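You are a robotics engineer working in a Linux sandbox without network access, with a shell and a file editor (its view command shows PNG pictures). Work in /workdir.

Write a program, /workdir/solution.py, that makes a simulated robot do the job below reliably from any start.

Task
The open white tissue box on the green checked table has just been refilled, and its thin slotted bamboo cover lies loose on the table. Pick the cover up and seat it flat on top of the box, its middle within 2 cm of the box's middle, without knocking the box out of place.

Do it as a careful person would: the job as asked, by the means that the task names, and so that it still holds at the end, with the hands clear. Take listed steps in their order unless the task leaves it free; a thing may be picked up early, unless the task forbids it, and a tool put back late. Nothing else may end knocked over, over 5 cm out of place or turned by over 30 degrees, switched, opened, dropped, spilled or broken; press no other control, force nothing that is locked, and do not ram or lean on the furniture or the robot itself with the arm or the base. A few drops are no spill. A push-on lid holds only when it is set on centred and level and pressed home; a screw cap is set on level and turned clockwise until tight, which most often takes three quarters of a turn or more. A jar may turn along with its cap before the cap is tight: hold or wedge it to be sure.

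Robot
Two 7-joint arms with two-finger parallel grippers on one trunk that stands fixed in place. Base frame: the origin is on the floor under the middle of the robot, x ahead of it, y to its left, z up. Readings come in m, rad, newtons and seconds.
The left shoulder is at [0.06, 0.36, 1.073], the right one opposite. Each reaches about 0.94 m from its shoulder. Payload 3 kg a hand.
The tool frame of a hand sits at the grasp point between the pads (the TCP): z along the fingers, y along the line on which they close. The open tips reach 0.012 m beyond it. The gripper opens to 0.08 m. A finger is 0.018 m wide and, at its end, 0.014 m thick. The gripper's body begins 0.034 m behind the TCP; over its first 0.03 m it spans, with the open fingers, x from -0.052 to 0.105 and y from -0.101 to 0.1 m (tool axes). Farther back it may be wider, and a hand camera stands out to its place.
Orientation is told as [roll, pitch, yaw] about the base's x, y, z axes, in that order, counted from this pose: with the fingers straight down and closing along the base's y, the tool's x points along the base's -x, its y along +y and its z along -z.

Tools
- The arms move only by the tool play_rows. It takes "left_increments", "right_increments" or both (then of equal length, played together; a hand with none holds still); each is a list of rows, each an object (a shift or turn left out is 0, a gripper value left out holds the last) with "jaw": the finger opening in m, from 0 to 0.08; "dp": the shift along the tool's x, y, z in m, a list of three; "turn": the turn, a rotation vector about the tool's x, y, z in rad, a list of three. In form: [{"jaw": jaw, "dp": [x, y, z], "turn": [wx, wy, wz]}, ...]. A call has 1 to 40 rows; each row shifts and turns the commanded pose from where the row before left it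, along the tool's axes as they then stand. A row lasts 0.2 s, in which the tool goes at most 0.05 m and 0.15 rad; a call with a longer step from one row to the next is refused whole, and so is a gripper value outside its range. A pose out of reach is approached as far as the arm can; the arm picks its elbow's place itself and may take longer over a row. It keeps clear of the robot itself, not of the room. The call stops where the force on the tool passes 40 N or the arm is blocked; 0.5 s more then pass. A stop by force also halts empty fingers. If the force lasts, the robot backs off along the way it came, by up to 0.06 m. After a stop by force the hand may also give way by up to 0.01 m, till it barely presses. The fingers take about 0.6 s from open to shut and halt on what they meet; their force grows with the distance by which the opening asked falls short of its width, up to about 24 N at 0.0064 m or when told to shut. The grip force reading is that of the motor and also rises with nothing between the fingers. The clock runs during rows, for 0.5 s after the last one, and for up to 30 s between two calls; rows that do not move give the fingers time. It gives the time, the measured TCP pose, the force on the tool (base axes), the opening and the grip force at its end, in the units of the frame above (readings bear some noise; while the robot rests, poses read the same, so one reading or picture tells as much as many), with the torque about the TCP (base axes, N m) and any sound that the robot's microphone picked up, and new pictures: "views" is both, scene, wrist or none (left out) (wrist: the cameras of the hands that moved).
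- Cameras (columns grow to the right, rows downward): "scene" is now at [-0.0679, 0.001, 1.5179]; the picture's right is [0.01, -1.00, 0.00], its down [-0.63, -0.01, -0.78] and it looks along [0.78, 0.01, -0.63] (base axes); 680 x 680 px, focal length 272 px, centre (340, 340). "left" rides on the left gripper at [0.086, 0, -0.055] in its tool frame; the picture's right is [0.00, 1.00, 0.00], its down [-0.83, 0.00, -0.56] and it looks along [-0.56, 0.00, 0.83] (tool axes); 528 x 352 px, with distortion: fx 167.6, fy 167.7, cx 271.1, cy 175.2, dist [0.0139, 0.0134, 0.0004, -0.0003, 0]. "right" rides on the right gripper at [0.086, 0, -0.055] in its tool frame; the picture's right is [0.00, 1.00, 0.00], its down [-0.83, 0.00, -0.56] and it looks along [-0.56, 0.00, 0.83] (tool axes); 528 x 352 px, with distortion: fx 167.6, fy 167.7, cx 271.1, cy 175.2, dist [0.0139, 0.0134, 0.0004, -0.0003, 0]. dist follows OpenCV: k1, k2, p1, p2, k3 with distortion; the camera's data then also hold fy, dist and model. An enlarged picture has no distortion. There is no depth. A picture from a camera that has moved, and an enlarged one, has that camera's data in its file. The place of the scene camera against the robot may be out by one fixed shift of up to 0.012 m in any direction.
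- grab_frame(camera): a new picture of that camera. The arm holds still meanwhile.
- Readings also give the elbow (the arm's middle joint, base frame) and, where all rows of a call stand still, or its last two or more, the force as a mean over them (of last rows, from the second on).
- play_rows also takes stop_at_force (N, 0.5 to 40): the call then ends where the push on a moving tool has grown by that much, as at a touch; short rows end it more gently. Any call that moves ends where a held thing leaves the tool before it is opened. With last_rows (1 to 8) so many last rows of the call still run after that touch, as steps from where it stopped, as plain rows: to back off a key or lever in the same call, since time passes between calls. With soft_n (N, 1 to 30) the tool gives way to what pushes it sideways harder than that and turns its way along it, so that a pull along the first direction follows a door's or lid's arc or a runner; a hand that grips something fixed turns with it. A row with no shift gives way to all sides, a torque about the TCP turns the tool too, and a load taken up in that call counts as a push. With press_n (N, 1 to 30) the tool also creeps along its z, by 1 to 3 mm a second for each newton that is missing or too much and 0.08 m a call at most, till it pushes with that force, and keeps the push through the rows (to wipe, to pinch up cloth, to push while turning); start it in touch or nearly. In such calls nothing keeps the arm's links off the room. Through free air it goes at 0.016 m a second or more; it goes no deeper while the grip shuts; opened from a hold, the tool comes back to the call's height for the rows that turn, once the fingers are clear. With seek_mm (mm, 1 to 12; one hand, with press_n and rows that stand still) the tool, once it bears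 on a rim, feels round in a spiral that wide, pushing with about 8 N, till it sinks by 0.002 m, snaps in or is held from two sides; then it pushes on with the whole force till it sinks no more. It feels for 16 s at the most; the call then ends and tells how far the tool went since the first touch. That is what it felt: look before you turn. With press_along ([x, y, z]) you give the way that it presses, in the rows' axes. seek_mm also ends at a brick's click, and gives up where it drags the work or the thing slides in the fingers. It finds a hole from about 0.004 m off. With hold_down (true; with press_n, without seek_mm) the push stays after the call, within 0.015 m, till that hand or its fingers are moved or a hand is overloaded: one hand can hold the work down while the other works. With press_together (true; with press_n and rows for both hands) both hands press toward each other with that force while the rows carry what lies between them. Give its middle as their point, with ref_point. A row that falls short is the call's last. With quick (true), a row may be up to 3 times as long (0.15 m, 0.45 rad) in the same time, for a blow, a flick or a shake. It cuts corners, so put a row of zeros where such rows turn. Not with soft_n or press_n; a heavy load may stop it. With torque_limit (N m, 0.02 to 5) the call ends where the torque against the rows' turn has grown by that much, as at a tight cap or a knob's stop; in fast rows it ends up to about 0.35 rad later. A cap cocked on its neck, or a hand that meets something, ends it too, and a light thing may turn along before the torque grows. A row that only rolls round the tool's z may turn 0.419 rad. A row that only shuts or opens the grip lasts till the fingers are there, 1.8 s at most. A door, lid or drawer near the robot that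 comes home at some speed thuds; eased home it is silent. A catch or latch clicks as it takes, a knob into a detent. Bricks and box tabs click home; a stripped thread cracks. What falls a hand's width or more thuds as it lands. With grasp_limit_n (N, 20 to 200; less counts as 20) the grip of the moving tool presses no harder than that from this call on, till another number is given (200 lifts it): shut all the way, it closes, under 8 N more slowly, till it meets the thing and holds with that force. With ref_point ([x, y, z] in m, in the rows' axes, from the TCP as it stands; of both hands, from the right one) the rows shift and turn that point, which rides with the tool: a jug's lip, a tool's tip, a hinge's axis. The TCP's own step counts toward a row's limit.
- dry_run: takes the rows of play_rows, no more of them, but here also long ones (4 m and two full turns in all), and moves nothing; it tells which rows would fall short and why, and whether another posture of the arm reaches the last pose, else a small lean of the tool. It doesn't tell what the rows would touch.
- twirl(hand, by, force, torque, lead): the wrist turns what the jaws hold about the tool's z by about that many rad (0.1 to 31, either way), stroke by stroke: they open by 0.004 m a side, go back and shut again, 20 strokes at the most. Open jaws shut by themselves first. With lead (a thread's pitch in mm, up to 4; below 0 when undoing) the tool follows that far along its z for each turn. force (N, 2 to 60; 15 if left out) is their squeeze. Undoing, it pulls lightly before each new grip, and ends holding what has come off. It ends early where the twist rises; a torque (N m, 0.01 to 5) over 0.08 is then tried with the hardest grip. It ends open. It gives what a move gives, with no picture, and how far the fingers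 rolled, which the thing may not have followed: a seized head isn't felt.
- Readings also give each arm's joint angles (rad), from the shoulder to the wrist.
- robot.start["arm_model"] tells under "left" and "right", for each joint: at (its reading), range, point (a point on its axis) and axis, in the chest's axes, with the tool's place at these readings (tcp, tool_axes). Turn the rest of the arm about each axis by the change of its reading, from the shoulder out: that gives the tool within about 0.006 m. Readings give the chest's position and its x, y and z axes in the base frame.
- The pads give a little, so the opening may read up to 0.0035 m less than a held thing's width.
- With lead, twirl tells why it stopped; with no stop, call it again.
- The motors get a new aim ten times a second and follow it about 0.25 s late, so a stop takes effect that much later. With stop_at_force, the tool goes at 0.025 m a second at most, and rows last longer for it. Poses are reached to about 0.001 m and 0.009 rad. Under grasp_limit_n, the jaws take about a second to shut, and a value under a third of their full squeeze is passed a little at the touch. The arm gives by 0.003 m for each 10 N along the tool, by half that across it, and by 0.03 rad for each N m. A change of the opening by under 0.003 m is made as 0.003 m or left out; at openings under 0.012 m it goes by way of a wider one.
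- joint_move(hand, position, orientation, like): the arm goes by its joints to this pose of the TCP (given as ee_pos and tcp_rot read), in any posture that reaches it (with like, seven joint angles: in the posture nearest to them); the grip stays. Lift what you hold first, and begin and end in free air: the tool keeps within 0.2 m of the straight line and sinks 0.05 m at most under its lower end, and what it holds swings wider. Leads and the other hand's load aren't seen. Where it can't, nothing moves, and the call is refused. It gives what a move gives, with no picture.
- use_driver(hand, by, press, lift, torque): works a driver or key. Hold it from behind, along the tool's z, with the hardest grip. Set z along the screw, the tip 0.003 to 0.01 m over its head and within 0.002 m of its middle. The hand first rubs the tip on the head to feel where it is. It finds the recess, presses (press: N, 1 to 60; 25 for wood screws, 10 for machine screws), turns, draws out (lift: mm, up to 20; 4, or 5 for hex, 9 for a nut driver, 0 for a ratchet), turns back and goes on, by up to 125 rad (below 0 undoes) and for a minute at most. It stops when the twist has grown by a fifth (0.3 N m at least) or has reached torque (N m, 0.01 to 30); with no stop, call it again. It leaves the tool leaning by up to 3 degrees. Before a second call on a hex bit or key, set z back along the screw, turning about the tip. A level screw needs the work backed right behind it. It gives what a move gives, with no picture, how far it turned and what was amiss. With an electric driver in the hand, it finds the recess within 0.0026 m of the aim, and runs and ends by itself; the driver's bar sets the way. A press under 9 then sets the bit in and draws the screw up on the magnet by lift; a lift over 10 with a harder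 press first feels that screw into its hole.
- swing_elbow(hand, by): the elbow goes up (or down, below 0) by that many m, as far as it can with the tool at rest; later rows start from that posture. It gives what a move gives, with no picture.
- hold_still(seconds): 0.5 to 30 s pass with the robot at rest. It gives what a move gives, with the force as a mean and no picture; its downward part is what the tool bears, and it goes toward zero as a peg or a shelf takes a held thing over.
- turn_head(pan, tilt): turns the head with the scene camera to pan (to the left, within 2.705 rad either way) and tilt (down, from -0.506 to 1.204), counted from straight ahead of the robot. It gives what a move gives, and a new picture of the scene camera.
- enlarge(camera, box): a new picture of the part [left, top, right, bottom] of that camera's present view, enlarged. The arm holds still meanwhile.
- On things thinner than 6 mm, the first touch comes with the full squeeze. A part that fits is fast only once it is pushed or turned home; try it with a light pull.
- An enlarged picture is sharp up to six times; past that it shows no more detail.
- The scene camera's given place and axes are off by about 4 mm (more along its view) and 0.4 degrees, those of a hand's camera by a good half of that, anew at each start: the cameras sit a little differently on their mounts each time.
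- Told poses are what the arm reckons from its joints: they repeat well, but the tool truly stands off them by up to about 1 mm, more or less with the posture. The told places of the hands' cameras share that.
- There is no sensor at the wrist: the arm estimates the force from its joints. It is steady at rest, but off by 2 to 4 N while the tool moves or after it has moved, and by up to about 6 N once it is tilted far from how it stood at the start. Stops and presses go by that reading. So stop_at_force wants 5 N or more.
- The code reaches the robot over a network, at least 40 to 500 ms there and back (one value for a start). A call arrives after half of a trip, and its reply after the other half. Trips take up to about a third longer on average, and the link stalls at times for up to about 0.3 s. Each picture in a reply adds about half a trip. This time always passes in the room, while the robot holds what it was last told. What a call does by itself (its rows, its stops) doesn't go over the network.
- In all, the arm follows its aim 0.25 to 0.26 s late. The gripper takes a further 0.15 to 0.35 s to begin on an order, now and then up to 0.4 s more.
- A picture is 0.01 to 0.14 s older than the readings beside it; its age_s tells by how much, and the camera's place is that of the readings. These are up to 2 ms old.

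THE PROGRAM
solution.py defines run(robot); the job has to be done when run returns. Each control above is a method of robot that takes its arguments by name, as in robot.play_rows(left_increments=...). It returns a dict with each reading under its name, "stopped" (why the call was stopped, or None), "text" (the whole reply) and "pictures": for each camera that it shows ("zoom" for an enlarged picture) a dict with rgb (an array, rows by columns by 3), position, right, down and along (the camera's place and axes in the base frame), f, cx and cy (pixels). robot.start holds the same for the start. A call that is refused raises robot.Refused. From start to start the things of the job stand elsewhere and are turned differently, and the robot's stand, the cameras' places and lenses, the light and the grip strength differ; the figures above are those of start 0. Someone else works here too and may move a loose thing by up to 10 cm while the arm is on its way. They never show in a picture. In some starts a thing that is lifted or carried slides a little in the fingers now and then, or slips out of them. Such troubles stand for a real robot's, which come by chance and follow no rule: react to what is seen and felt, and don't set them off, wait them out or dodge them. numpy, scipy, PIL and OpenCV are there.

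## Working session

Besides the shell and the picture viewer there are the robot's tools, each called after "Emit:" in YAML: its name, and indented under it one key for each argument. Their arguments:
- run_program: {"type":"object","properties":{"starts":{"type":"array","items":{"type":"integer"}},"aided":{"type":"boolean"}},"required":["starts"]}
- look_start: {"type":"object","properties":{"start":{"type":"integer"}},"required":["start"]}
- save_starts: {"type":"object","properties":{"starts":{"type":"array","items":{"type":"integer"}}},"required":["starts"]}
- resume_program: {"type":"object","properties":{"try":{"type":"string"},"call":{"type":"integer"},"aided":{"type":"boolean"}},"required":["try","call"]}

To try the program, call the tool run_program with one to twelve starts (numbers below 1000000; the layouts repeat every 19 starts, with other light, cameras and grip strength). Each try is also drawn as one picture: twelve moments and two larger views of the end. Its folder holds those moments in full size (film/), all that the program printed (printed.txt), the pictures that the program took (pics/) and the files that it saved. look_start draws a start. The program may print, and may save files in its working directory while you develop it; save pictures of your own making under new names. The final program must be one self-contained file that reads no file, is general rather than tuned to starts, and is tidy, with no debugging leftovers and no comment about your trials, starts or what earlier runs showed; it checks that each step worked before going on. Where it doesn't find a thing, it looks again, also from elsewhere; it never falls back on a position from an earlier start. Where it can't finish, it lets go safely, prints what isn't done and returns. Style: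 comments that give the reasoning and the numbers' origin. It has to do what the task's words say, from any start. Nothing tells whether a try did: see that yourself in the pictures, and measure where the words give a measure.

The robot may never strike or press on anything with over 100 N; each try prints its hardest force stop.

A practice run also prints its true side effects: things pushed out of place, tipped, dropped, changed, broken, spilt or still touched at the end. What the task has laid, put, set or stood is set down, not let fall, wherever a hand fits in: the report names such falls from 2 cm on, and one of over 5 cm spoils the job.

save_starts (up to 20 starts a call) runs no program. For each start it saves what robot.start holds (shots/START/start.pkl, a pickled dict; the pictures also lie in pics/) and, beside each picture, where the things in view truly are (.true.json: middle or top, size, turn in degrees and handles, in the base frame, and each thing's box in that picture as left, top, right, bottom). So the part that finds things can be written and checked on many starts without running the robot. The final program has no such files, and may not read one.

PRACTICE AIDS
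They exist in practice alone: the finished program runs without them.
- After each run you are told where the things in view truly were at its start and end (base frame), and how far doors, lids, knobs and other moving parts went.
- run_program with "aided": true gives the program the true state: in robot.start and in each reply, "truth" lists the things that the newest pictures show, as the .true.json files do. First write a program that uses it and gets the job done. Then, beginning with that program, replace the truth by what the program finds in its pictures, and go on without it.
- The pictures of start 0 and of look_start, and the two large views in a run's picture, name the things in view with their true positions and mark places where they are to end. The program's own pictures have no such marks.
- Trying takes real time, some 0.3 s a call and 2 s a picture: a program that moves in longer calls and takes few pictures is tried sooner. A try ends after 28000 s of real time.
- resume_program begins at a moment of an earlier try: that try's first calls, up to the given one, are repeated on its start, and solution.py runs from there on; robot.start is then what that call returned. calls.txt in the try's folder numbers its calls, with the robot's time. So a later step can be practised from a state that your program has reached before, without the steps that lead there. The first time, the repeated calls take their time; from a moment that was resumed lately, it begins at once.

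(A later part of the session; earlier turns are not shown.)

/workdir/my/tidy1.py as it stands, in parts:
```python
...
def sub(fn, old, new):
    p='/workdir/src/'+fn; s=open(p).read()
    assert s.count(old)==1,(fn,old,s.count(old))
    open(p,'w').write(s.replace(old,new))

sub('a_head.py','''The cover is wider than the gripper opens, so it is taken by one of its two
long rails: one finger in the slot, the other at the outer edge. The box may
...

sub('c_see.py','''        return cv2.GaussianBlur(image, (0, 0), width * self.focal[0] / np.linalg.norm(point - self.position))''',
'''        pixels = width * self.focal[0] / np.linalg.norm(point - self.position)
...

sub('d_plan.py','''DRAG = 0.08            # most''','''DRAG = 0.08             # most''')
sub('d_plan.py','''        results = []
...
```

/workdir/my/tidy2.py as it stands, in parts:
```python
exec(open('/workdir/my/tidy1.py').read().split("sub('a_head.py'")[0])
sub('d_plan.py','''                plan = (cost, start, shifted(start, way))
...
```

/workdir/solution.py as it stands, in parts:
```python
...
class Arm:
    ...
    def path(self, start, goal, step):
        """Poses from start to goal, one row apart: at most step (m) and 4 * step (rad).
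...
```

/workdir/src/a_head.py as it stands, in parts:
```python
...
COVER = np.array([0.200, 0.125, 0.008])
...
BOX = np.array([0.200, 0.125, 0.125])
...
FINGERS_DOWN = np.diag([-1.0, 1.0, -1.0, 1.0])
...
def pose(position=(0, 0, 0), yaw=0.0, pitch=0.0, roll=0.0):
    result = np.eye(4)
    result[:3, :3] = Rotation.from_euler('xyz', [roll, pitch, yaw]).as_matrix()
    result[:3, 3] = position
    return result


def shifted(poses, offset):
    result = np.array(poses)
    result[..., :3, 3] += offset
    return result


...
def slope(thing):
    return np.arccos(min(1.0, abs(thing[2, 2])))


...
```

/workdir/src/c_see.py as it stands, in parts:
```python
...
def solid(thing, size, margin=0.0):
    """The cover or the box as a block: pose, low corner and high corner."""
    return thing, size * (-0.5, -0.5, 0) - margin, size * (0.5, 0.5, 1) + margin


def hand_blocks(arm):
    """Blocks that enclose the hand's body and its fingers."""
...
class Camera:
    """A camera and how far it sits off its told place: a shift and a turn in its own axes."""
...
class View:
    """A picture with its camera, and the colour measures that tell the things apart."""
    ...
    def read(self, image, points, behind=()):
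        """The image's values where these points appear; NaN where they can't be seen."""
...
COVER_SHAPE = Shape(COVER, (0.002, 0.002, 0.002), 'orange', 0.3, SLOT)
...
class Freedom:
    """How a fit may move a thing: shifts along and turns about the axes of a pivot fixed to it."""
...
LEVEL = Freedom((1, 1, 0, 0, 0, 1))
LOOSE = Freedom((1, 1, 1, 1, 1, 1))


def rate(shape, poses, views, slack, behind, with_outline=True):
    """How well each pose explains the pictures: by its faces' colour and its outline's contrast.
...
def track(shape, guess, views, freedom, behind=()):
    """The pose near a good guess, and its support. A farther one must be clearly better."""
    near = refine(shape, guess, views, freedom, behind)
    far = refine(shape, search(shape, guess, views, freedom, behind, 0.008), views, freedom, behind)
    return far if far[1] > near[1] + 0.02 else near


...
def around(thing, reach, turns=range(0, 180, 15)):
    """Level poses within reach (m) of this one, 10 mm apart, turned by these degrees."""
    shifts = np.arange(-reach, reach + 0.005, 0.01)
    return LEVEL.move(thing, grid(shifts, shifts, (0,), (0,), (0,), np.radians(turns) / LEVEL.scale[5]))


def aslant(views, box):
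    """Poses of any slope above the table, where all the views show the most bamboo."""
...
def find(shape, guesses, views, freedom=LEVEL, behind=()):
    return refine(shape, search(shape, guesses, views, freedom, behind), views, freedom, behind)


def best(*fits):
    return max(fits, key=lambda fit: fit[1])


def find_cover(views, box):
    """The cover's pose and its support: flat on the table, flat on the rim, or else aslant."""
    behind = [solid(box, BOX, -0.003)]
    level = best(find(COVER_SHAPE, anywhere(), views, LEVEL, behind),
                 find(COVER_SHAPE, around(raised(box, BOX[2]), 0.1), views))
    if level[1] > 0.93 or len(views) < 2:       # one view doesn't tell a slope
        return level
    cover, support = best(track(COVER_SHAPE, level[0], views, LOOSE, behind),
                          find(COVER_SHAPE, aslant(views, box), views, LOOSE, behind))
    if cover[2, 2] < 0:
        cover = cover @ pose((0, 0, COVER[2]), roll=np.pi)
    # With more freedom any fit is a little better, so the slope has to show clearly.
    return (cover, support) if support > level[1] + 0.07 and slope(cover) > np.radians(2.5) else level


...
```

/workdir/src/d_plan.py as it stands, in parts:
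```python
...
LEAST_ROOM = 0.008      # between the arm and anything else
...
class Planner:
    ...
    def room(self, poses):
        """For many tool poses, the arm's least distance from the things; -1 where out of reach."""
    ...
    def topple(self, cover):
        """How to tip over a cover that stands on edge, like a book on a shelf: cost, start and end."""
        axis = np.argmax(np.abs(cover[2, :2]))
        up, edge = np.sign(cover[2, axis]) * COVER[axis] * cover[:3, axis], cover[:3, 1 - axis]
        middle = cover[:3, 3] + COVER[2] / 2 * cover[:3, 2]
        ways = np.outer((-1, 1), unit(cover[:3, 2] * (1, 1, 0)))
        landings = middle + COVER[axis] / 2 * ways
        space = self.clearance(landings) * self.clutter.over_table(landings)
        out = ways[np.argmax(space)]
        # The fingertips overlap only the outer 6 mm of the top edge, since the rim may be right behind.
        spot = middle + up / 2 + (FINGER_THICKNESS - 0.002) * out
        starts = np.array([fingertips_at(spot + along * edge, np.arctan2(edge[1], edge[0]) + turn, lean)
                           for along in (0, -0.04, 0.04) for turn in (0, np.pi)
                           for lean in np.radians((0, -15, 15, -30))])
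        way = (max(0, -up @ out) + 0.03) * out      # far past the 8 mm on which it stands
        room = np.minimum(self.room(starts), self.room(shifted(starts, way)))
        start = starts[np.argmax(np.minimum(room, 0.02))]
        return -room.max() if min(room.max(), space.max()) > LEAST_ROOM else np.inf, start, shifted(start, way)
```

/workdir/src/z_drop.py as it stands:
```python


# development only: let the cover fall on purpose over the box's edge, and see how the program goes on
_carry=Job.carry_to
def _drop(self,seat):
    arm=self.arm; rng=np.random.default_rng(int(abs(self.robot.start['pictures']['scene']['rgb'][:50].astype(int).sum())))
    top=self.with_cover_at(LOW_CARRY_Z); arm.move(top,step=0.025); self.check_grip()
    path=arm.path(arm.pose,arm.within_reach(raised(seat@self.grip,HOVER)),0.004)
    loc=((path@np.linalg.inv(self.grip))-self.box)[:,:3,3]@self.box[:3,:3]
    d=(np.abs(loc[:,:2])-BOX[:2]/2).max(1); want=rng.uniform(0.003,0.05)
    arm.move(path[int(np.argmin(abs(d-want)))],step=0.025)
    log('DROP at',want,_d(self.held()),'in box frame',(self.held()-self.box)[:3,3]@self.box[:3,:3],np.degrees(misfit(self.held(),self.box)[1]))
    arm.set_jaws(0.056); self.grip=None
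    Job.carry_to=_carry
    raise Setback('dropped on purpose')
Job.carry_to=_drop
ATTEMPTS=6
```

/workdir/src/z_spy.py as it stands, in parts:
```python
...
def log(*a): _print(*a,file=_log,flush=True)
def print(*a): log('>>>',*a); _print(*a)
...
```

```bash
cd /workdir && cut -c1-200 runs/024_start4/log.txt; echo ======; cut -c1-200 runs/025_start11/log.txt
```

```text
  v01 call 1 t=154.3 survey scene [('cover', [0.803, 0.148, 0.812], -36.0, 90), ('e box', [0.724, 0.122, 0.812], -36.0, 0)]
     track [0.7234 0.1367 0.7500] yaw 144.3 tilt 0.0 0.91
     find_things box [0.7234 0.1367 0.7500] yaw 144.3 tilt 0.0 0.91 cover [0.6765 0.6590 0.7500] yaw 59.9 tilt 0.0 0.25
  v02 call 3 t=159.1 survey left [('cover', [0.803, 0.148, 0.812], -36.0, 90), ('e box', [0.724, 0.122, 0.812], -36.0, 0)]
  v03 call 5 t=161.4 survey left [('cover', [0.803, 0.148, 0.812], -36.0, 90), ('e box', [0.724, 0.122, 0.812], -36.0, 0)]
     track [0.8024 0.1883 0.8743] yaw 141.9 tilt 0.7 0.04
     track [0.7232 0.1202 0.7500] yaw 143.6 tilt 0.0 0.97
     find_things box [0.7232 0.1202 0.7500] yaw 143.6 tilt 0.0 0.97 cover [1.0237 -0.5904 0.8615] yaw 128.6 tilt 35.6 0.33
  v04 call 7 t=169.1 survey left [('cover', [0.803, 0.148, 0.812], -36.0, 90), ('e box', [0.724, 0.122, 0.812], -36.0, 0)]
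  v05 call 9 t=172.8 survey left [('cover', [0.803, 0.148, 0.812], -36.0, 90), ('e box', [0.724, 0.122, 0.812], -36.0, 0)]
     track [0.5810 0.6014 0.7508] yaw 67.4 tilt 0.5 0.28
     track [0.7231 0.1204 0.7500] yaw 143.7 tilt 0.0 0.97
     find_things box [0.7231 0.1204 0.7500] yaw 143.7 tilt 0.0 0.97 cover [0.5790 0.4505 0.8322] yaw -37.7 tilt 80.3 0.49
  v06 call 11 t=184.9 survey left [('cover', [0.803, 0.148, 0.812], -36.0, 90), ('e box', [0.724, 0.122, 0.812], -36.0, 0)]
  v07 call 13 t=188.1 survey left [('cover', [0.803, 0.148, 0.812], -36.0, 90), ('e box', [0.724, 0.122, 0.812], -36.0, 0)]
     track [0.8013 0.0756 0.7575] yaw 143.7 tilt 7.0 0.65
     track [0.7231 0.1203 0.7500] yaw 143.7 tilt 0.0 0.91
     find_things box [0.7231 0.1203 0.7500] yaw 143.7 tilt 0.0 0.91 cover [0.8063 0.0720 0.7500] yaw 143.4 tilt 0.0 0.63
>>> Setback: the cover was not found.
  v08 call 16 t=205.7 survey scene [('cover', [0.803, 0.148, 0.812], -36.0, 90), ('e box', [0.724, 0.122, 0.812], -36.0, 0)]
     track [0.7235 0.1367 0.7500] yaw 144.3 tilt 0.0 0.91
     find_things box [0.7235 0.1367 0.7500] yaw 144.3 tilt 0.0 0.91 cover [1.0569 0.1991 0.7500] yaw 35.6 tilt 0.0 0.26
  v09 call 18 t=210.4 survey left [('cover', [0.803, 0.148, 0.812], -36.0, 90), ('e box', [0.724, 0.122, 0.812], -36.0, 0)]
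  v10 call 20 t=212.8 survey left [('cover', [0.803, 0.148, 0.812], -36.0, 90), ('e box', [0.724, 0.122, 0.812], -36.0, 0)]
     track [0.8190 0.1830 0.8658] yaw 144.6 tilt 12.5 0.10
     track [0.7233 0.1201 0.7500] yaw 143.6 tilt 0.0 0.98
     find_things box [0.7233 0.1201 0.7500] yaw 143.6 tilt 0.0 0.98 cover [0.9033 -0.5608 0.8784] yaw 33.1 tilt 12.0 0.47
  v11 call 22 t=220.3 survey left [('cover', [0.803, 0.148, 0.812], -36.0, 90), ('e box', [0.724, 0.122, 0.812], -36.0, 0)]
  v12 call 24 t=223.9 survey left [('cover', [0.803, 0.148, 0.812], -36.0, 90), ('e box', [0.724, 0.122, 0.812], -36.0, 0)]
     track [0.5818 0.6046 0.7508] yaw 67.3 tilt 0.5 0.31
     track [0.7233 0.1203 0.7500] yaw 143.8 tilt 0.0 0.97
     find_things box [0.7233 0.1203 0.7500] yaw 143.8 tilt 0.0 0.97 cover [0.5854 0.4741 0.8195] yaw 143.8 tilt 81.0 0.53
  v13 call 26 t=236.1 survey left [('cover', [0.803, 0.148, 0.812], -36.0, 90), ('e box', [0.724, 0.122, 0.812], -36.0, 0)]
  v14 call 28 t=239.5 survey left [('cover', [0.803, 0.148, 0.812], -36.0, 90), ('e box', [0.724, 0.122, 0.812], -36.0, 0)]
     track [0.8042 0.0730 0.7509] yaw 143.4 tilt 0.4 0.64
     track [0.7232 0.1202 0.7500] yaw 143.7 tilt 0.0 0.92
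     find_things box [0.7232 0.1202 0.7500] yaw 143.7 tilt 0.0 0.92 cover [0.8045 0.0733 0.7500] yaw 143.6 tilt 0.0 0.65
>>> Setback: the cover was not found.
  v15 call 31 t=257.3 survey scene [('cover', [0.803, 0.148, 0.812], -36.0, 90), ('e box', [0.724, 0.122, 0.812], -36.0, 0)]
     track [0.7236 0.1365 0.7500] yaw 144.3 tilt 0.0 0.92
     find_things box [0.7236 0.1365 0.7500] yaw 144.3 tilt 0.0 0.92 cover [1.0563 0.1986 0.7500] yaw 36.6 tilt 0.0 0.23
  v16 call 33 t=262.0 survey left [('cover', [0.803, 0.148, 0.812], -36.0, 90), ('e box', [0.724, 0.122, 0.812], -36.0, 0)]
  v17 call 35 t=264.4 survey left [('cover', [0.803, 0.148, 0.812], -36.0, 90), ('e box', [0.724, 0.122, 0.812], -36.0, 0)]
     track [0.8192 0.1826 0.8664] yaw 144.7 tilt 12.7 0.10
     track [0.7232 0.1202 0.7500] yaw 143.7 tilt 0.0 0.98
     find_things box [0.7232 0.1202 0.7500] yaw 143.7 tilt 0.0 0.98 cover [0.9119 -0.5888 0.8730] yaw -145.0 tilt 14.0 0.33
  v18 call 37 t=271.9 survey left [('cover', [0.803, 0.148, 0.812], -36.0, 90), ('e box', [0.724, 0.122, 0.812], -36.0, 0)]
  v19 call 39 t=275.6 survey left [('cover', [0.803, 0.148, 0.812], -36.0, 90), ('e box', [0.724, 0.122, 0.812], -36.0, 0)]
     track [0.5813 0.6043 0.7510] yaw 67.4 tilt 0.6 0.31
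     track [0.7232 0.1203 0.7500] yaw 143.8 tilt 0.0 0.97
     find_things box [0.7232 0.1203 0.7500] yaw 143.8 tilt 0.0 0.97 cover [0.5719 0.4186 0.8469] yaw -43.5 tilt 77.6 0.52
  v20 call 41 t=288.1 survey left [('cover', [0.803, 0.148, 0.812], -36.0, 90), ('e box', [0.724, 0.122, 0.812], -36.0, 0)]
  v21 call 43 t=291.3 survey left [('cover', [0.803, 0.148, 0.812], -36.0, 90), ('e box', [0.724, 0.122, 0.812], -36.0, 0)]
     track [0.8010 0.0762 0.7635] yaw 143.4 tilt 5.4 0.67
     track [0.7231 0.1203 0.7500] yaw 143.7 tilt 0.0 0.92
     find_things box [0.7231 0.1203 0.7500] yaw 143.7 tilt 0.0 0.92 cover [0.8062 0.0723 0.7500] yaw 143.6 tilt 0.0 0.63
>>> Setback: the cover was not found.
  v22 call 46 t=307.5 survey scene [('cover', [0.803, 0.148, 0.812], -36.0, 90), ('e box', [0.724, 0.122, 0.812], -36.0, 0)]
     track [0.7234 0.1366 0.7500] yaw 144.3 tilt 0.0 0.91
     find_things box [0.7234 0.1366 0.7500] yaw 144.3 tilt 0.0 0.91 cover [0.9386 0.1195 0.7500] yaw 32.4 tilt 0.0 0.52
  v23 call 48 t=312.0 survey left [('cover', [0.803, 0.148, 0.812], -36.0, 90), ('e box', [0.724, 0.122, 0.812], -36.0, 0)]
  v24 call 50 t=314.5 survey left [('cover', [0.803, 0.148, 0.812], -36.0, 90), ('e box', [0.724, 0.122, 0.812], -36.0, 0)]
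     track [0.8332 0.0515 0.7499] yaw 130.9 tilt 0.1 0.24
     track [0.7239 0.1199 0.7500] yaw 143.6 tilt 0.0 0.96
     find_things box [0.7239 0.1199 0.7500] yaw 143.6 tilt 0.0 0.96 cover [0.8011 0.1560 0.8219] yaw 54.0 tilt 89.7 0.79
     transfer left none
     transfer right none
     topple left cost -0.060 [0.8173 0.1539 0.8978] yaw -38.3 tilt 15.0 -> [0.8358 0.1775 0.8978] yaw -38.3 tilt 15.0
     topple right cost inf [0.8058 0.1629 0.8958] yaw 141.7 tilt 0.0 -> [0.8244 0.1865 0.8958] yaw 141.7 tilt 0.0
     set_jaws 0.0000 -> 0.0
     feel 6 N, ended [-0.4  0.4 -0.3] from goal
  v25 call 59 t=337.3 survey scene [('cover', [0.803, 0.148, 0.812], -36.0, 90), ('e box', [0.724, 0.122, 0.812], -36.0, 0)]
     track [0.7236 0.1365 0.7500] yaw 144.2 tilt 0.0 0.91
     find_things box [0.7236 0.1365 0.7500] yaw 144.2 tilt 0.0 0.91 cover [1.0567 0.2008 0.7500] yaw 37.8 tilt 0.0 0.25
  v26 call 61 t=341.3 survey left [('cover', [0.803, 0.148, 0.812], -36.0, 90), ('e box', [0.724, 0.122, 0.812], -36.0, 0)]
  v27 call 63 t=343.8 survey left [('cover', [0.803, 0.148, 0.812], -36.0, 90), ('e box', [0.724, 0.122, 0.812], -36.0, 0)]
     track [0.8186 0.1888 0.8624] yaw 149.6 tilt 7.8 0.10
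     track [0.7234 0.1199 0.7500] yaw 143.5 tilt 0.0 0.98
     find_things box [0.7234 0.1199 0.7500] yaw 143.5 tilt 0.0 0.98 cover [1.0758 0.2050 0.8080] yaw 161.8 tilt 37.5 0.40
  v28 call 65 t=351.3 survey left [('cover', [0.803, 0.148, 0.812], -36.0, 90), ('e box', [0.724, 0.122, 0.812], -36.0, 0)]
  v29 call 67 t=354.1 survey left [('cover', [0.803, 0.148, 0.812], -36.0, 90), ('e box', [0.724, 0.122, 0.812], -36.0, 0)]
     track [0.5804 0.5992 0.7513] yaw 66.6 tilt 0.8 0.31
     track [0.7234 0.1200 0.7500] yaw 143.6 tilt 0.0 0.95
     find_things box [0.7234 0.1200 0.7500] yaw 143.6 tilt 0.0 0.95 cover [0.5817 0.5982 0.7500] yaw 65.8 tilt 0.0 0.29
  v30 call 69 t=365.4 survey left [('cover', [0.803, 0.148, 0.812], -36.0, 90), ('e box', [0.724, 0.122, 0.812], -36.0, 0)]
  v31 call 71 t=368.1 survey left [('cover', [0.803, 0.148, 0.812], -36.0, 90), ('e box', [0.724, 0.122, 0.812], -36.0, 0)]
     track [0.8015 0.2215 0.8687] yaw 143.5 tilt 2.9 0.18
     track [0.7235 0.1201 0.7500] yaw 143.7 tilt 0.0 0.97
     find_things box [0.7235 0.1201 0.7500] yaw 143.7 tilt 0.0 0.97 cover [0.8011 0.1434 0.8114] yaw 52.4 tilt 90.0 0.93
     transfer left none
     transfer right none
     topple left cost -0.041 [0.8040 0.1612 0.8859] yaw 143.6 tilt 0.0 -> [0.8218 0.1853 0.8859] yaw 143.6 tilt 0.0
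     topple right cost inf [0.8184 0.1505 0.8859] yaw -36.4 tilt 0.0 -> [0.8363 0.1747 0.8859] yaw -36.4 tilt 0.0
     set_jaws 0.0000 -> 0.0
   stop: stopped in row 10 (left hand): the force on the tool changed by as much as was asked; the commanded pose now lies on the row's line, as far along as t
     feel 6 N, ended [0.2 0.1 7.3] from goal
  v32 call 80 t=406.5 survey scene [('cover', [0.844, 0.202, 0.754], -37.0, 180), ('e box', [0.724, 0.122, 0.812], -36.0, 0)]
     track [0.7239 0.1369 0.7500] yaw 144.2 tilt 0.0 0.88
     find_things box [0.7239 0.1369 0.7500] yaw 144.2 tilt 0.0 0.88 cover [0.8514 0.2245 0.7500] yaw 147.4 tilt 0.0 0.86
  v33 call 82 t=410.5 survey left [('cover', [0.844, 0.202, 0.754], -37.0, 180), ('e box', [0.724, 0.122, 0.812], -36.0, 0)]
  v34 call 84 t=412.7 survey left [('cover', [0.844, 0.202, 0.754], -37.0, 180), ('e box', [0.724, 0.122, 0.812], -36.0, 0)]
     track [0.7231 0.1205 0.7500] yaw 143.7 tilt 0.0 0.94
     find_things box [0.7231 0.1205 0.7500] yaw 143.7 tilt 0.0 0.94 cover [0.8436 0.2001 0.7500] yaw 143.3 tilt 0.0 0.99
     transfer left cost 3.9 tip [0.075 0.   ] lean 5 off [0. 0.]
     transfer right none
     set_jaws 0.0615 -> 0.061
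  v35 call 87 t=422.1 check_cover left [('cover', [0.844, 0.202, 0.754], -37.0, 180), ('e box', [0.724, 0.122, 0.812], -36.0, 0)]
     track [0.8425 0.2017 0.7500] yaw 143.2 tilt 0.0 0.93
  v36 call 89 t=424.5 check_cover left [('cover', [0.844, 0.202, 0.754], -37.0, 180), ('e box', [0.724, 0.122, 0.812], -36.0, 0)]
     track [0.8427 0.2020 0.7500] yaw 143.2 tilt 0.0 0.81
   stop: stopped in row 10 (left hand): the force on the tool changed by as much as was asked; the commanded pose now lies on the row's line, as far along as t
     feel 6 N, ended [0.7 0.  3. ] from goal
  v37 call 92 t=428.9 check_cover left [('cover', [0.844, 0.202, 0.754], -37.0, 180), ('e box', [0.724, 0.122, 0.812], -36.0, 0)]
     track [0.8432 0.2022 0.7500] yaw 143.1 tilt 0.0 0.76
     set_jaws 0.0000 -> 0.0493
     with_cover_at 0.920
  v38 call 97 t=436.5 check_grip left [('cover', [0.843, 0.202, 0.924], -37.0, 180), ('e box', [0.724, 0.122, 0.812], -36.0, 0)]
     track [0.8430 0.2019 0.9194] yaw 143.2 tilt 0.1 0.70
  v39 call 99 t=439.1 check_grip left [('cover', [0.723, 0.121, 0.909], -36.0, 180), ('e box', [0.724, 0.122, 0.812], -36.0, 0)]
     track [0.7227 0.1207 0.9044] yaw 143.8 tilt 0.4 0.64
  v40 call 100 t=439.1 check_box scene [('cover', [0.724, 0.121, 0.909], -36.0, 180), ('e box', [0.724, 0.122, 0.812], -36.0, 0)]
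     check_box False [0.7236 0.1203 0.7500] yaw 143.7 tilt 0.0
   stop: stopped in row 10 (left hand): the force on the tool changed by as much as was asked; the commanded pose now lies on the row's line, as far along as t
     feel 5 N, ended [ 0.3 -0.9 10.1] from goal
     set_jaws 0.0595 -> 0.0592
  v41 call 108 t=454.3 survey scene [('cover', [0.724, 0.119, 0.879], -36.0, 180), ('e box', [0.724, 0.122, 0.812], -36.0, 0)]
     track [0.7234 0.1368 0.7500] yaw 144.5 tilt 0.0 0.84
     find_things box [0.7234 0.1368 0.7500] yaw 144.5 tilt 0.0 0.84 cover [0.7258 0.1332 0.8750] yaw 143.9 tilt 0.0 0.97
  v42 call 110 t=458.6 survey left [('cover', [0.724, 0.119, 0.879], -36.0, 180), ('e box', [0.724, 0.122, 0.812], -36.0, 0)]
  v43 call 112 t=460.9 survey left [('cover', [0.724, 0.119, 0.879], -36.0, 180), ('e box', [0.724, 0.122, 0.812], -36.0, 0)]
     track [0.7235 0.1205 0.7500] yaw 143.8 tilt 0.0 0.94
     find_things box [0.7235 0.1205 0.7500] yaw 143.8 tilt 0.0 0.94 cover [0.7233 0.1175 0.8750] yaw 143.9 tilt 0.0 1.00
>>> Done: the cover lies flat on the box, 3 mm off its middle.
======
  v01 call 2 t=207.1 survey scene [('cover', [0.869, 0.094, 0.812], -39.0, 90), ('e box', [0.838, -0.01, 0.812], -45.0, 0)]
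     track [0.8373 -0.0120 0.7500] yaw 134.4 tilt 0.0 0.97
     find_things box [0.8373 -0.0120 0.7500] yaw 134.4 tilt 0.0 0.97 cover [0.9144 0.1019 0.7500] yaw 0.6 tilt 0.0 0.33
  v02 call 4 t=213.1 survey left [('cover', [0.869, 0.094, 0.812], -39.0, 90), ('e box', [0.838, -0.01, 0.812], -45.0, 0)]
  v03 call 6 t=215.5 survey left [('cover', [0.869, 0.094, 0.812], -39.0, 90), ('e box', [0.838, -0.01, 0.812], -45.0, 0)]
     track [0.9052 0.1114 0.7447] yaw 140.0 tilt 8.3 0.35
     track [0.8395 -0.0120 0.7500] yaw 135.0 tilt 0.0 1.00
     find_things box [0.8395 -0.0120 0.7500] yaw 135.0 tilt 0.0 1.00 cover [0.8673 0.0881 0.8121] yaw 152.3 tilt 89.4 0.99
     transfer left none
     transfer right none
     topple left cost -0.042 [0.8503 0.1216 0.8886] yaw -38.9 tilt 15.0 -> [0.8699 0.1459 0.8886] yaw -38.9 tilt 15.0
     topple right cost inf [0.8701 0.1057 0.8866] yaw 141.1 tilt 0.0 -> [0.8897 0.1300 0.8866] yaw 141.1 tilt 0.0
     set_jaws 0.0000 -> 0.0
   stop: stopped in row 12 (left hand): the force on the tool changed by as much as was asked; the commanded pose now lies on the row's line, as far along as t
     feel 6 N, ended [0.7 0.1 6.4] from goal
  v04 call 14 t=238.3 survey scene []
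     track [0.8371 -0.0122 0.7500] yaw 134.6 tilt 0.0 0.90
     find_things box [0.8371 -0.0122 0.7500] yaw 134.6 tilt 0.0 0.90 cover [0.8952 0.1283 0.7500] yaw 145.9 tilt 0.0 0.97
  v05 call 16 t=243.8 survey left []
  v06 call 18 t=246.2 survey left []
     track [0.8389 -0.0116 0.7500] yaw 135.1 tilt 0.0 1.00
     find_things box [0.8389 -0.0116 0.7500] yaw 135.1 tilt 0.0 1.00 cover [0.8955 0.1276 0.7500] yaw 145.7 tilt 0.0 0.99
     transfer left none
     transfer right none
     transfer left cost 6.6 tip [ 0.075 -0.002] lean -30 off [0. 0.]
     transfer left cost 2.5 tip [-0.03   0.038] lean 20 off [0. 0.]
     transfer left cost 2.0 tip [-0.02   0.038] lean 20 off [0. 0.]
     drag left cost 19.5 [0.8574 0.2065 0.7724] yaw -10.9 tilt 20.0 -> [0.8174 0.2758 0.7724] yaw -10.9 tilt 20.0
     drag right none
     set_jaws 0.0000 -> 0.0
  v07 call 21 t=254.8 check_cover left []
     track [0.8960 0.1302 0.7500] yaw 145.8 tilt 0.0 0.99
   stop: stopped in row 12 (left hand): the force on the tool changed by as much as was asked; the commanded pose now lies on the row's line, as far along as t
     feel 6 N, ended [ 0.4 -0.2  6.2] from goal
  v08 call 27 t=268.9 survey scene [('cover', [0.857, 0.198, 0.754], -34.0, 180), ('e box', [0.838, -0.01, 0.812], -45.0, 0)]
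     track [0.8371 -0.0121 0.7500] yaw 134.6 tilt 0.0 0.90
     find_things box [0.8371 -0.0121 0.7500] yaw 134.6 tilt 0.0 0.90 cover [0.8576 0.1954 0.7500] yaw 146.7 tilt 0.0 1.00
  v09 call 29 t=274.1 survey left [('cover', [0.857, 0.198, 0.754], -34.0, 180), ('e box', [0.838, -0.01, 0.812], -45.0, 0)]
  v10 call 31 t=276.9 survey left [('cover', [0.857, 0.198, 0.754], -34.0, 180), ('e box', [0.838, -0.01, 0.812], -45.0, 0)]
     track [0.8388 -0.0117 0.7500] yaw 135.1 tilt 0.0 1.00
     find_things box [0.8388 -0.0117 0.7500] yaw 135.1 tilt 0.0 1.00 cover [0.8573 0.1952 0.7500] yaw 146.0 tilt 0.0 1.00
     transfer left cost 2.1 tip [-0.02   0.038] lean 20 off [0. 0.]
     transfer right none
     set_jaws 0.0615 -> 0.0614
  v11 call 34 t=284.5 check_cover left [('cover', [0.857, 0.198, 0.754], -34.0, 180), ('e box', [0.838, -0.01, 0.812], -45.0, 0)]
     track [0.8579 0.1955 0.7500] yaw -34.0 tilt 0.0 1.00
  v12 call 36 t=287.0 check_cover left [('cover', [0.857, 0.198, 0.754], -34.0, 180), ('e box', [0.838, -0.01, 0.812], -45.0, 0)]
     track [0.8576 0.1957 0.7500] yaw -34.0 tilt 0.0 1.00
   stop: stopped in row 10 (left hand): the force on the tool changed by as much as was asked; the commanded pose now lies on the row's line, as far along as t
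     feel 6 N, ended [0.3 0.2 3.2] from goal
  v13 call 39 t=292.1 check_cover left [('cover', [0.857, 0.198, 0.754], -34.0, 180), ('e box', [0.838, -0.01, 0.812], -45.0, 0)]
     track [0.8569 0.1955 0.7500] yaw -34.0 tilt 0.0 0.97
     set_jaws 0.0000 -> 0.049
     with_cover_at 0.920
  v14 call 44 t=300.0 check_grip left [('cover', [0.857, 0.197, 0.924], -34.0, 180), ('e box', [0.838, -0.01, 0.812], -45.0, 0)]
     track [0.8566 0.1952 0.9205] yaw -33.9 tilt 0.5 1.00
  v15 call 46 t=303.4 check_grip left [('cover', [0.839, -0.01, 0.909], -45.0, 180), ('e box', [0.838, -0.01, 0.812], -45.0, 0)]
     track [0.8386 -0.0115 0.9054] yaw -44.8 tilt 0.2 0.98
  v16 call 47 t=303.4 check_box scene [('cover', [0.839, -0.01, 0.909], -45.0, 180), ('e box', [0.838, -0.01, 0.812], -45.0, 0)]
     check_box False [0.8390 -0.0116 0.7500] yaw 135.1 tilt 0.0
   stop: stopped in row 10 (left hand): the force on the tool changed by as much as was asked; the commanded pose now lies on the row's line, as far along as t
     feel 5 N, ended [ 1.  -0.2 10.4] from goal
     set_jaws 0.0595 -> 0.06
  v17 call 54 t=317.1 survey scene [('cover', [0.84, -0.011, 0.879], -45.0, 180), ('e box', [0.838, -0.01, 0.812], -45.0, 0)]
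     track [0.8370 -0.0123 0.7500] yaw 134.5 tilt 0.0 0.98
     find_things box [0.8370 -0.0123 0.7500] yaw 134.5 tilt 0.0 0.98 cover [0.8411 -0.0135 0.8750] yaw 134.1 tilt 0.0 0.99
  v18 call 56 t=322.6 survey left [('cover', [0.84, -0.011, 0.879], -45.0, 180), ('e box', [0.838, -0.01, 0.812], -45.0, 0)]
  v19 call 58 t=325.0 survey left [('cover', [0.84, -0.011, 0.879], -45.0, 180), ('e box', [0.838, -0.01, 0.812], -45.0, 0)]
     track [0.8391 -0.0114 0.7500] yaw 135.6 tilt 0.0 1.00
     find_things box [0.8391 -0.0114 0.7500] yaw 135.6 tilt 0.0 1.00 cover [0.8413 -0.0124 0.8750] yaw 134.5 tilt 0.0 1.00
>>> Done: the cover lies flat on the box, 2 mm off its middle.
```

```bash
cd /workdir && cat > my/tidy3.py <<'EOF'
exec(open('/workdir/my/tidy1.py').read().split("sub('a_head.py'")[0])
sub('c_see.py','''LOOSE = Freedom((1, 1, 1, 1, 1, 1))
''','''LOOSE = Freedom((1, 1, 1, 1, 1, 1))
STOOD_UP = pose((0, 0, COVER[1] / 2), roll=np.pi / 2)       # the cover on one of its long edges
UPRIGHT = Freedom((1, 1, 0, 0, 0, 1), np.linalg.inv(STOOD_UP))
''')
sub('c_see.py','''    cover, support = best(track(COVER_SHAPE, level[0], views, LOOSE, behind),
''','''    # A cover that slides off the rim may land on edge, with the box hiding most of it.
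    cover, support = best(track(COVER_SHAPE, level[0], views, LOOSE, behind),
                          find(COVER_SHAPE, around(box, 0.16) @ STOOD_UP, views, UPRIGHT, behind),
''')
sub('d_plan.py','''        start = starts[np.argmax(np.minimum(room, 0.02))]
        return -room.max() if min(room.max(), space.max()) > LEAST_ROOM else np.inf, start, shifted(start, way)
''','''        if min(room.max(), space.max()) < LEAST_ROOM:
            return np.inf, None, None
        start = starts[np.argmax(np.minimum(room, 0.02))]
        return -room.max(), start, shifted(start, way)
''')
EOF
python3 my/tidy3.py; sed -i "s/_wrap('topple'.*/_wrap('topple',lambda r,s,c:s.arm.side+(' none' if r[1] is None else f' cost {r[0]:.3f} '+_d(r[1])+' -> '+_d(r[2])),Planner)/" src/z_spy.py; ./build.sh; cat my/lib.py | head -40
cat > my/t11.py <<'EOF'
import sys,pickle,time,types; sys.path.insert(0,'/workdir'); sys.dont_write_bytecode=True
from solution import *
def _d(T): return f"[{T[0,3]:.4f} {T[1,3]:.4f} {T[2,3]:.4f}] tilt {np.degrees(slope(T)):.1f}"
def load(run,n,cam):
    d=pickle.load(open(f'/workdir/runs/{run}/v{n:02d}.pkl','rb')); r=d['read']; blocks=[]
    for s in('left','right'):
        a,b,c=r[s+'_tcp_rot']; blocks+=hand_blocks(types.SimpleNamespace(pose=pose(r[s+'_ee_pos'],c,b,a)@FINGERS_DOWN,opening=r[s+'_width']))
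    return View(d['pic'],cam,blocks)
for run,box,sets in(('024_start4',pose((0.7235,0.1205,.75),np.radians(143.7)),[(2,3),(2,3,4,5),(2,3,4,5,6,7),(9,10),(16,17),(16,17,18,19),(23,24),(26,27),(26,27,28,29),(33,34),(42,43)]),('023_start4',pose((0.7235,0.1205,.75),np.radians(143.7)),[(28,29),(36,37)]),('025_start11',pose((0.839,-0.012,.75),np.radians(135)),[(2,3)]),('022_start14',pose((0.878,-0.0097,.75),np.radians(4.4)),[(21,22),(27,28)])):
    for ns in sets:
        cam=Camera('left'); vs=[load(run,n,cam) for n in ns]; t=time.process_time()
        c,s=find_cover(vs,box); print(run,ns,_d(c),round(s,2),round(time.process_time()-t,1))
EOF
python3 my/t11.py
```

```text
import glob,pickle,sys,time,types
exec(''.join(open(f'src/{n}.py').read() for n in ['a_head','b_arm','c_see']))
np.set_printoptions(precision=1,suppress=True,linewidth=200,sign=' ')
def P(o): return pose([*o['centre'][:2],o['foot_top_z'][0] if o['foot_top_z'][1]-o['foot_top_z'][0]<o['size'][2]+0.0012 else o['centre'][2]-o['size'][2]/2],np.radians(o['yaw']))
def fakearm(r,s):
    a=r[s+'_tcp_rot']; return types.SimpleNamespace(pose=pose(r[s+'_ee_pos'],a[2],a[1],a[0])@FINGERS_DOWN,opening=r[s+'_width'])
def load(f,cams=None):
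    v=pickle.load(open(f,'rb')); cam=v['pic']['camera']
    v['view']=View(v['pic'],Camera(cam) if cams is None else cams.setdefault(cam,Camera(cam)),[b for s in('left','right') for b in hand_blocks(fakearm(v['read'],s))])
    t={o['name']:o for o in v['truth']}; v['t']=t; v['cam']=cam
    v['cover']=P(t['bamboo tissue box cover']) if 'bamboo tissue box cover' in t else None
    v['box']=P(t['tissue box']) if 'tissue box' in t else None
    return v
def err(a,b): return np.array([*((a-b)[:3,3]*1000),np.degrees(wrap(heading(a)-heading(b),np.pi)),np.degrees(slope(a))])
def draw(v,items,scale=1):
    im=np.ascontiguousarray(v['pic']['rgb'][...,::-1]).copy(); V=v['view']
    if v['pic'].get('dist') is not None: im=cv2.undistort(im,np.array([[V.focal[0],0,V.centre[0]],[0,V.focal[1],V.centre[1]],[0,0,1]]),np.array(v['pic']['dist'],float))
    im[V.blind]=im[V.blind]//2+np.array([90,0,0],np.uint8)
    im=cv2.resize(im,None,fx=scale,fy=scale,interpolation=cv2.INTER_CUBIC)
    for sh,T,col in items:
        p,o,s=sh.outline(T,V,0.005); uv,d=V.project(p[s])
        for q in uv[d>0.005]:
            if np.abs(q).max()<3000: cv2.circle(im,tuple(np.round((q+0.5)*scale-0.5).astype(int).tolist()),1,col,-1)
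    return im
RUNS=sorted(glob.glob('runs/00[45]_start*/'))
024_start4 (2, 3) [0.8060 0.1399 0.8125] tilt 90.0 0.91 4.3
024_start4 (2, 3, 4, 5) [0.8130 0.1351 0.8125] tilt 90.0 0.86 8.4
024_start4 (2, 3, 4, 5, 6, 7) [0.8016 0.1428 0.8125] tilt 90.0 0.9 12.9
024_start4 (9, 10) [0.8065 0.1395 0.8125] tilt 90.0 0.92 4.4
024_start4 (16, 17) [0.8061 0.1398 0.8125] tilt 90.0 0.91 4.4
024_start4 (16, 17, 18, 19) [0.8131 0.1350 0.8125] tilt 90.0 0.86 8.2
024_start4 (23, 24) [0.8012 0.1432 0.8125] tilt 90.0 0.98 4.3
024_start4 (26, 27) [0.8059 0.1397 0.8125] tilt 90.0 0.91 4.3
024_start4 (26, 27, 28, 29) [0.8046 0.1408 0.8125] tilt 90.0 0.95 7.0
024_start4 (33, 34) [0.8439 0.1999 0.7500] tilt 0.0 0.99 1.7
024_start4 (42, 43) [0.7233 0.1174 0.8750] tilt 0.0 1.0 1.7
023_start4 (28, 29) [0.8063 0.1397 0.8125] tilt 90.0 0.91 4.3
023_start4 (36, 37) [0.8008 0.1436 0.8125] tilt 90.0 0.98 4.3
025_start11 (2, 3) [0.8672 0.0880 0.8125] tilt 90.0 0.99 4.3
022_start14 (21, 22) [0.8909 0.1587 0.7818] tilt 14.6 1.0 4.2
022_start14 (27, 28) [0.8784 0.1536 0.7792] tilt 13.6 1.0 4.2
```

```bash
cd /workdir && cat > my/t12.py <<'EOF'
exec(open('/workdir/my/t11.py').read().split('for run,box')[0])
import glob,re,os
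runs=sorted(glob.glob('/workdir/runs/01[89]_*/log.txt')+glob.glob('/workdir/runs/02[0-3]_*/log.txt'))[int(sys.argv[1])::2]
for f in runs:
    run=f.split('/')[-2]; ns=[]; out=[]
    for line in open(f):
        m=re.match(r'\s+v(\d+) call.* survey (\w+)',line)
        if m:
            if m[2]=='scene': ns=[]
            else: ns.append(int(m[1]))
        m=re.match(r'\s+find_things box \[(\S+) (\S+) \S+\] yaw (\S+) tilt \S+ (\S+) cover \[.*tilt (\S+) (\S+)',line)
        if m and len(ns)==2 and len(out)<3:
            box=pose((float(m[1]),float(m[2]),.75),np.radians(float(m[3]))); cam=Camera('left'); vs=[load(run,n,cam) for n in ns]
            c,s=find(COVER_SHAPE,around(box,0.16)@STOOD_UP,vs,UPRIGHT,[solid(box,BOX,-0.003)])
            out.append(f'{m[6]}(tilt {m[5]})/{s:.2f}')
    print(run,*out,flush=True)
EOF
(python3 my/t12.py 0 > my/o0.txt & python3 my/t12.py 1 > my/o1.txt; wait); sort my/o0.txt my/o1.txt
```

```text
018_start3 1.00(tilt 0.0)/0.08 1.00(tilt 0.0)/0.09 1.00(tilt 0.0)/0.18
019_start3 1.00(tilt 0.0)/0.09 1.00(tilt 0.0)/0.39
020_start38 1.00(tilt 0.0)/0.09 0.99(tilt 0.0)/0.66
020_start39 1.00(tilt 0.0)/0.16 1.00(tilt 0.0)/0.33 1.00(tilt 0.0)/0.33
020_start40 1.00(tilt 0.0)/0.00 1.00(tilt 0.0)/0.07 1.00(tilt 0.0)/0.10
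020_start41 1.00(tilt 0.0)/0.00 1.00(tilt 0.0)/0.23 0.99(tilt 0.0)/0.86
020_start42 1.00(tilt 0.0)/0.19 1.00(tilt 0.0)/0.65
020_start43 1.00(tilt 0.0)/0.19 1.00(tilt 0.0)/0.18 1.00(tilt 0.0)/0.16
020_start44 1.00(tilt 0.0)/0.10 1.00(tilt 0.0)/0.33
020_start45 1.00(tilt 0.0)/0.27 1.00(tilt 0.0)/0.69
020_start46 1.00(tilt 0.0)/0.16 1.00(tilt 0.0)/0.22 0.94(tilt 0.0)/0.62
020_start47 1.00(tilt 0.0)/0.12 1.00(tilt 0.0)/0.10 0.99(tilt 0.0)/0.68
020_start48 1.00(tilt 0.0)/0.41 1.00(tilt 0.0)/0.82
020_start49 0.82(tilt 0.0)/0.22 0.99(tilt 0.0)/0.51
021_start50 0.99(tilt 0.0)/0.09 1.00(tilt 0.0)/0.30
021_start51 1.00(tilt 0.0)/0.09 1.00(tilt 0.0)/0.14 1.00(tilt 0.0)/0.41
021_start52 1.00(tilt 0.0)/0.00 1.00(tilt 0.0)/0.00 1.00(tilt 0.0)/0.79
021_start53 1.00(tilt 0.0)/0.04 1.00(tilt 0.0)/0.36
021_start54 0.99(tilt 0.0)/0.06 1.00(tilt 0.0)/0.08 1.00(tilt 0.0)/0.22
021_start55 1.00(tilt 0.0)/0.21 0.96(tilt 0.0)/0.68
021_start56 1.00(tilt 0.0)/0.14 1.00(tilt 0.0)/0.18 0.93(tilt 0.0)/0.76
021_start59 0.98(tilt 0.0)/0.12 1.00(tilt 0.0)/0.25 0.99(tilt 0.0)/0.39
021_start61 0.98(tilt 0.0)/0.24 1.00(tilt 0.0)/0.69
021_start64 0.97(tilt 0.0)/0.20 0.99(tilt 0.0)/0.31 0.99(tilt 0.0)/0.38
021_start68 1.00(tilt 0.0)/0.18 1.00(tilt 0.0)/0.11 1.00(tilt 0.0)/0.59
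021_start78 1.00(tilt 0.0)/0.00 1.00(tilt 0.0)/0.14 1.00(tilt 0.0)/0.34
022_start0 1.00(tilt 0.0)/0.09 1.00(tilt 0.0)/0.08 1.00(tilt 0.0)/0.11
022_start1 1.00(tilt 0.0)/0.16 1.00(tilt 0.0)/0.06 1.00(tilt 0.0)/0.23
022_start12 1.00(tilt 0.0)/0.16 1.00(tilt 0.0)/0.14 1.00(tilt 0.0)/0.20
022_start14 0.98(tilt 0.0)/0.00 0.98(tilt 0.0)/0.00 0.98(tilt 0.0)/0.00
022_start3 1.00(tilt 0.0)/0.00 1.00(tilt 0.0)/0.00 1.00(tilt 0.0)/0.25
022_start8 1.00(tilt 0.0)/0.08 1.00(tilt 0.0)/0.14 1.00(tilt 0.0)/0.27
023_start11 1.00(tilt 0.0)/0.32 1.00(tilt 0.0)/0.23 0.99(tilt 0.0)/0.23
023_start16 1.00(tilt 0.0)/0.09 1.00(tilt 0.0)/0.21 0.98(tilt 0.0)/0.47
023_start17 1.00(tilt 0.0)/0.25 1.00(tilt 0.0)/0.09 0.99(tilt 0.0)/0.69
023_start2 1.00(tilt 0.0)/0.00 1.00(tilt 0.0)/0.00 0.95(tilt 0.0)/0.14
023_start4 1.00(tilt 0.0)/0.23 0.98(tilt 0.0)/0.26 0.97(tilt 0.0)/0.24
023_start5 1.00(tilt 0.0)/0.13 1.00(tilt 0.0)/0.17 1.00(tilt 0.0)/0.17
023_start7 0.97(tilt 0.0)/0.21 1.00(tilt 0.0)/0.48 0.97(tilt 0.0)/0.26
023_start9 1.00(tilt 0.0)/0.11 1.00(tilt 0.0)/0.09 1.00(tilt 0.0)/0.09
```

```bash
cd /workdir && python3 - <<'EOF'
exec(open('/workdir/my/tidy1.py').read().split("sub('a_head.py'")[0])
sub('c_see.py','flat on the table, flat on the rim, or else aslant."""','flat on the table or on the rim, else on edge or aslant."""')
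sub('z_drop.py','ATTEMPTS=6\n','ATTEMPTS=12\n')
sub('z_drop.py','rng.uniform(0.003,0.05)','rng.uniform(-0.012,0.025)')
EOF
./build.sh src/z_spy.py src/z_drop.py
```

```text
(no output)
```

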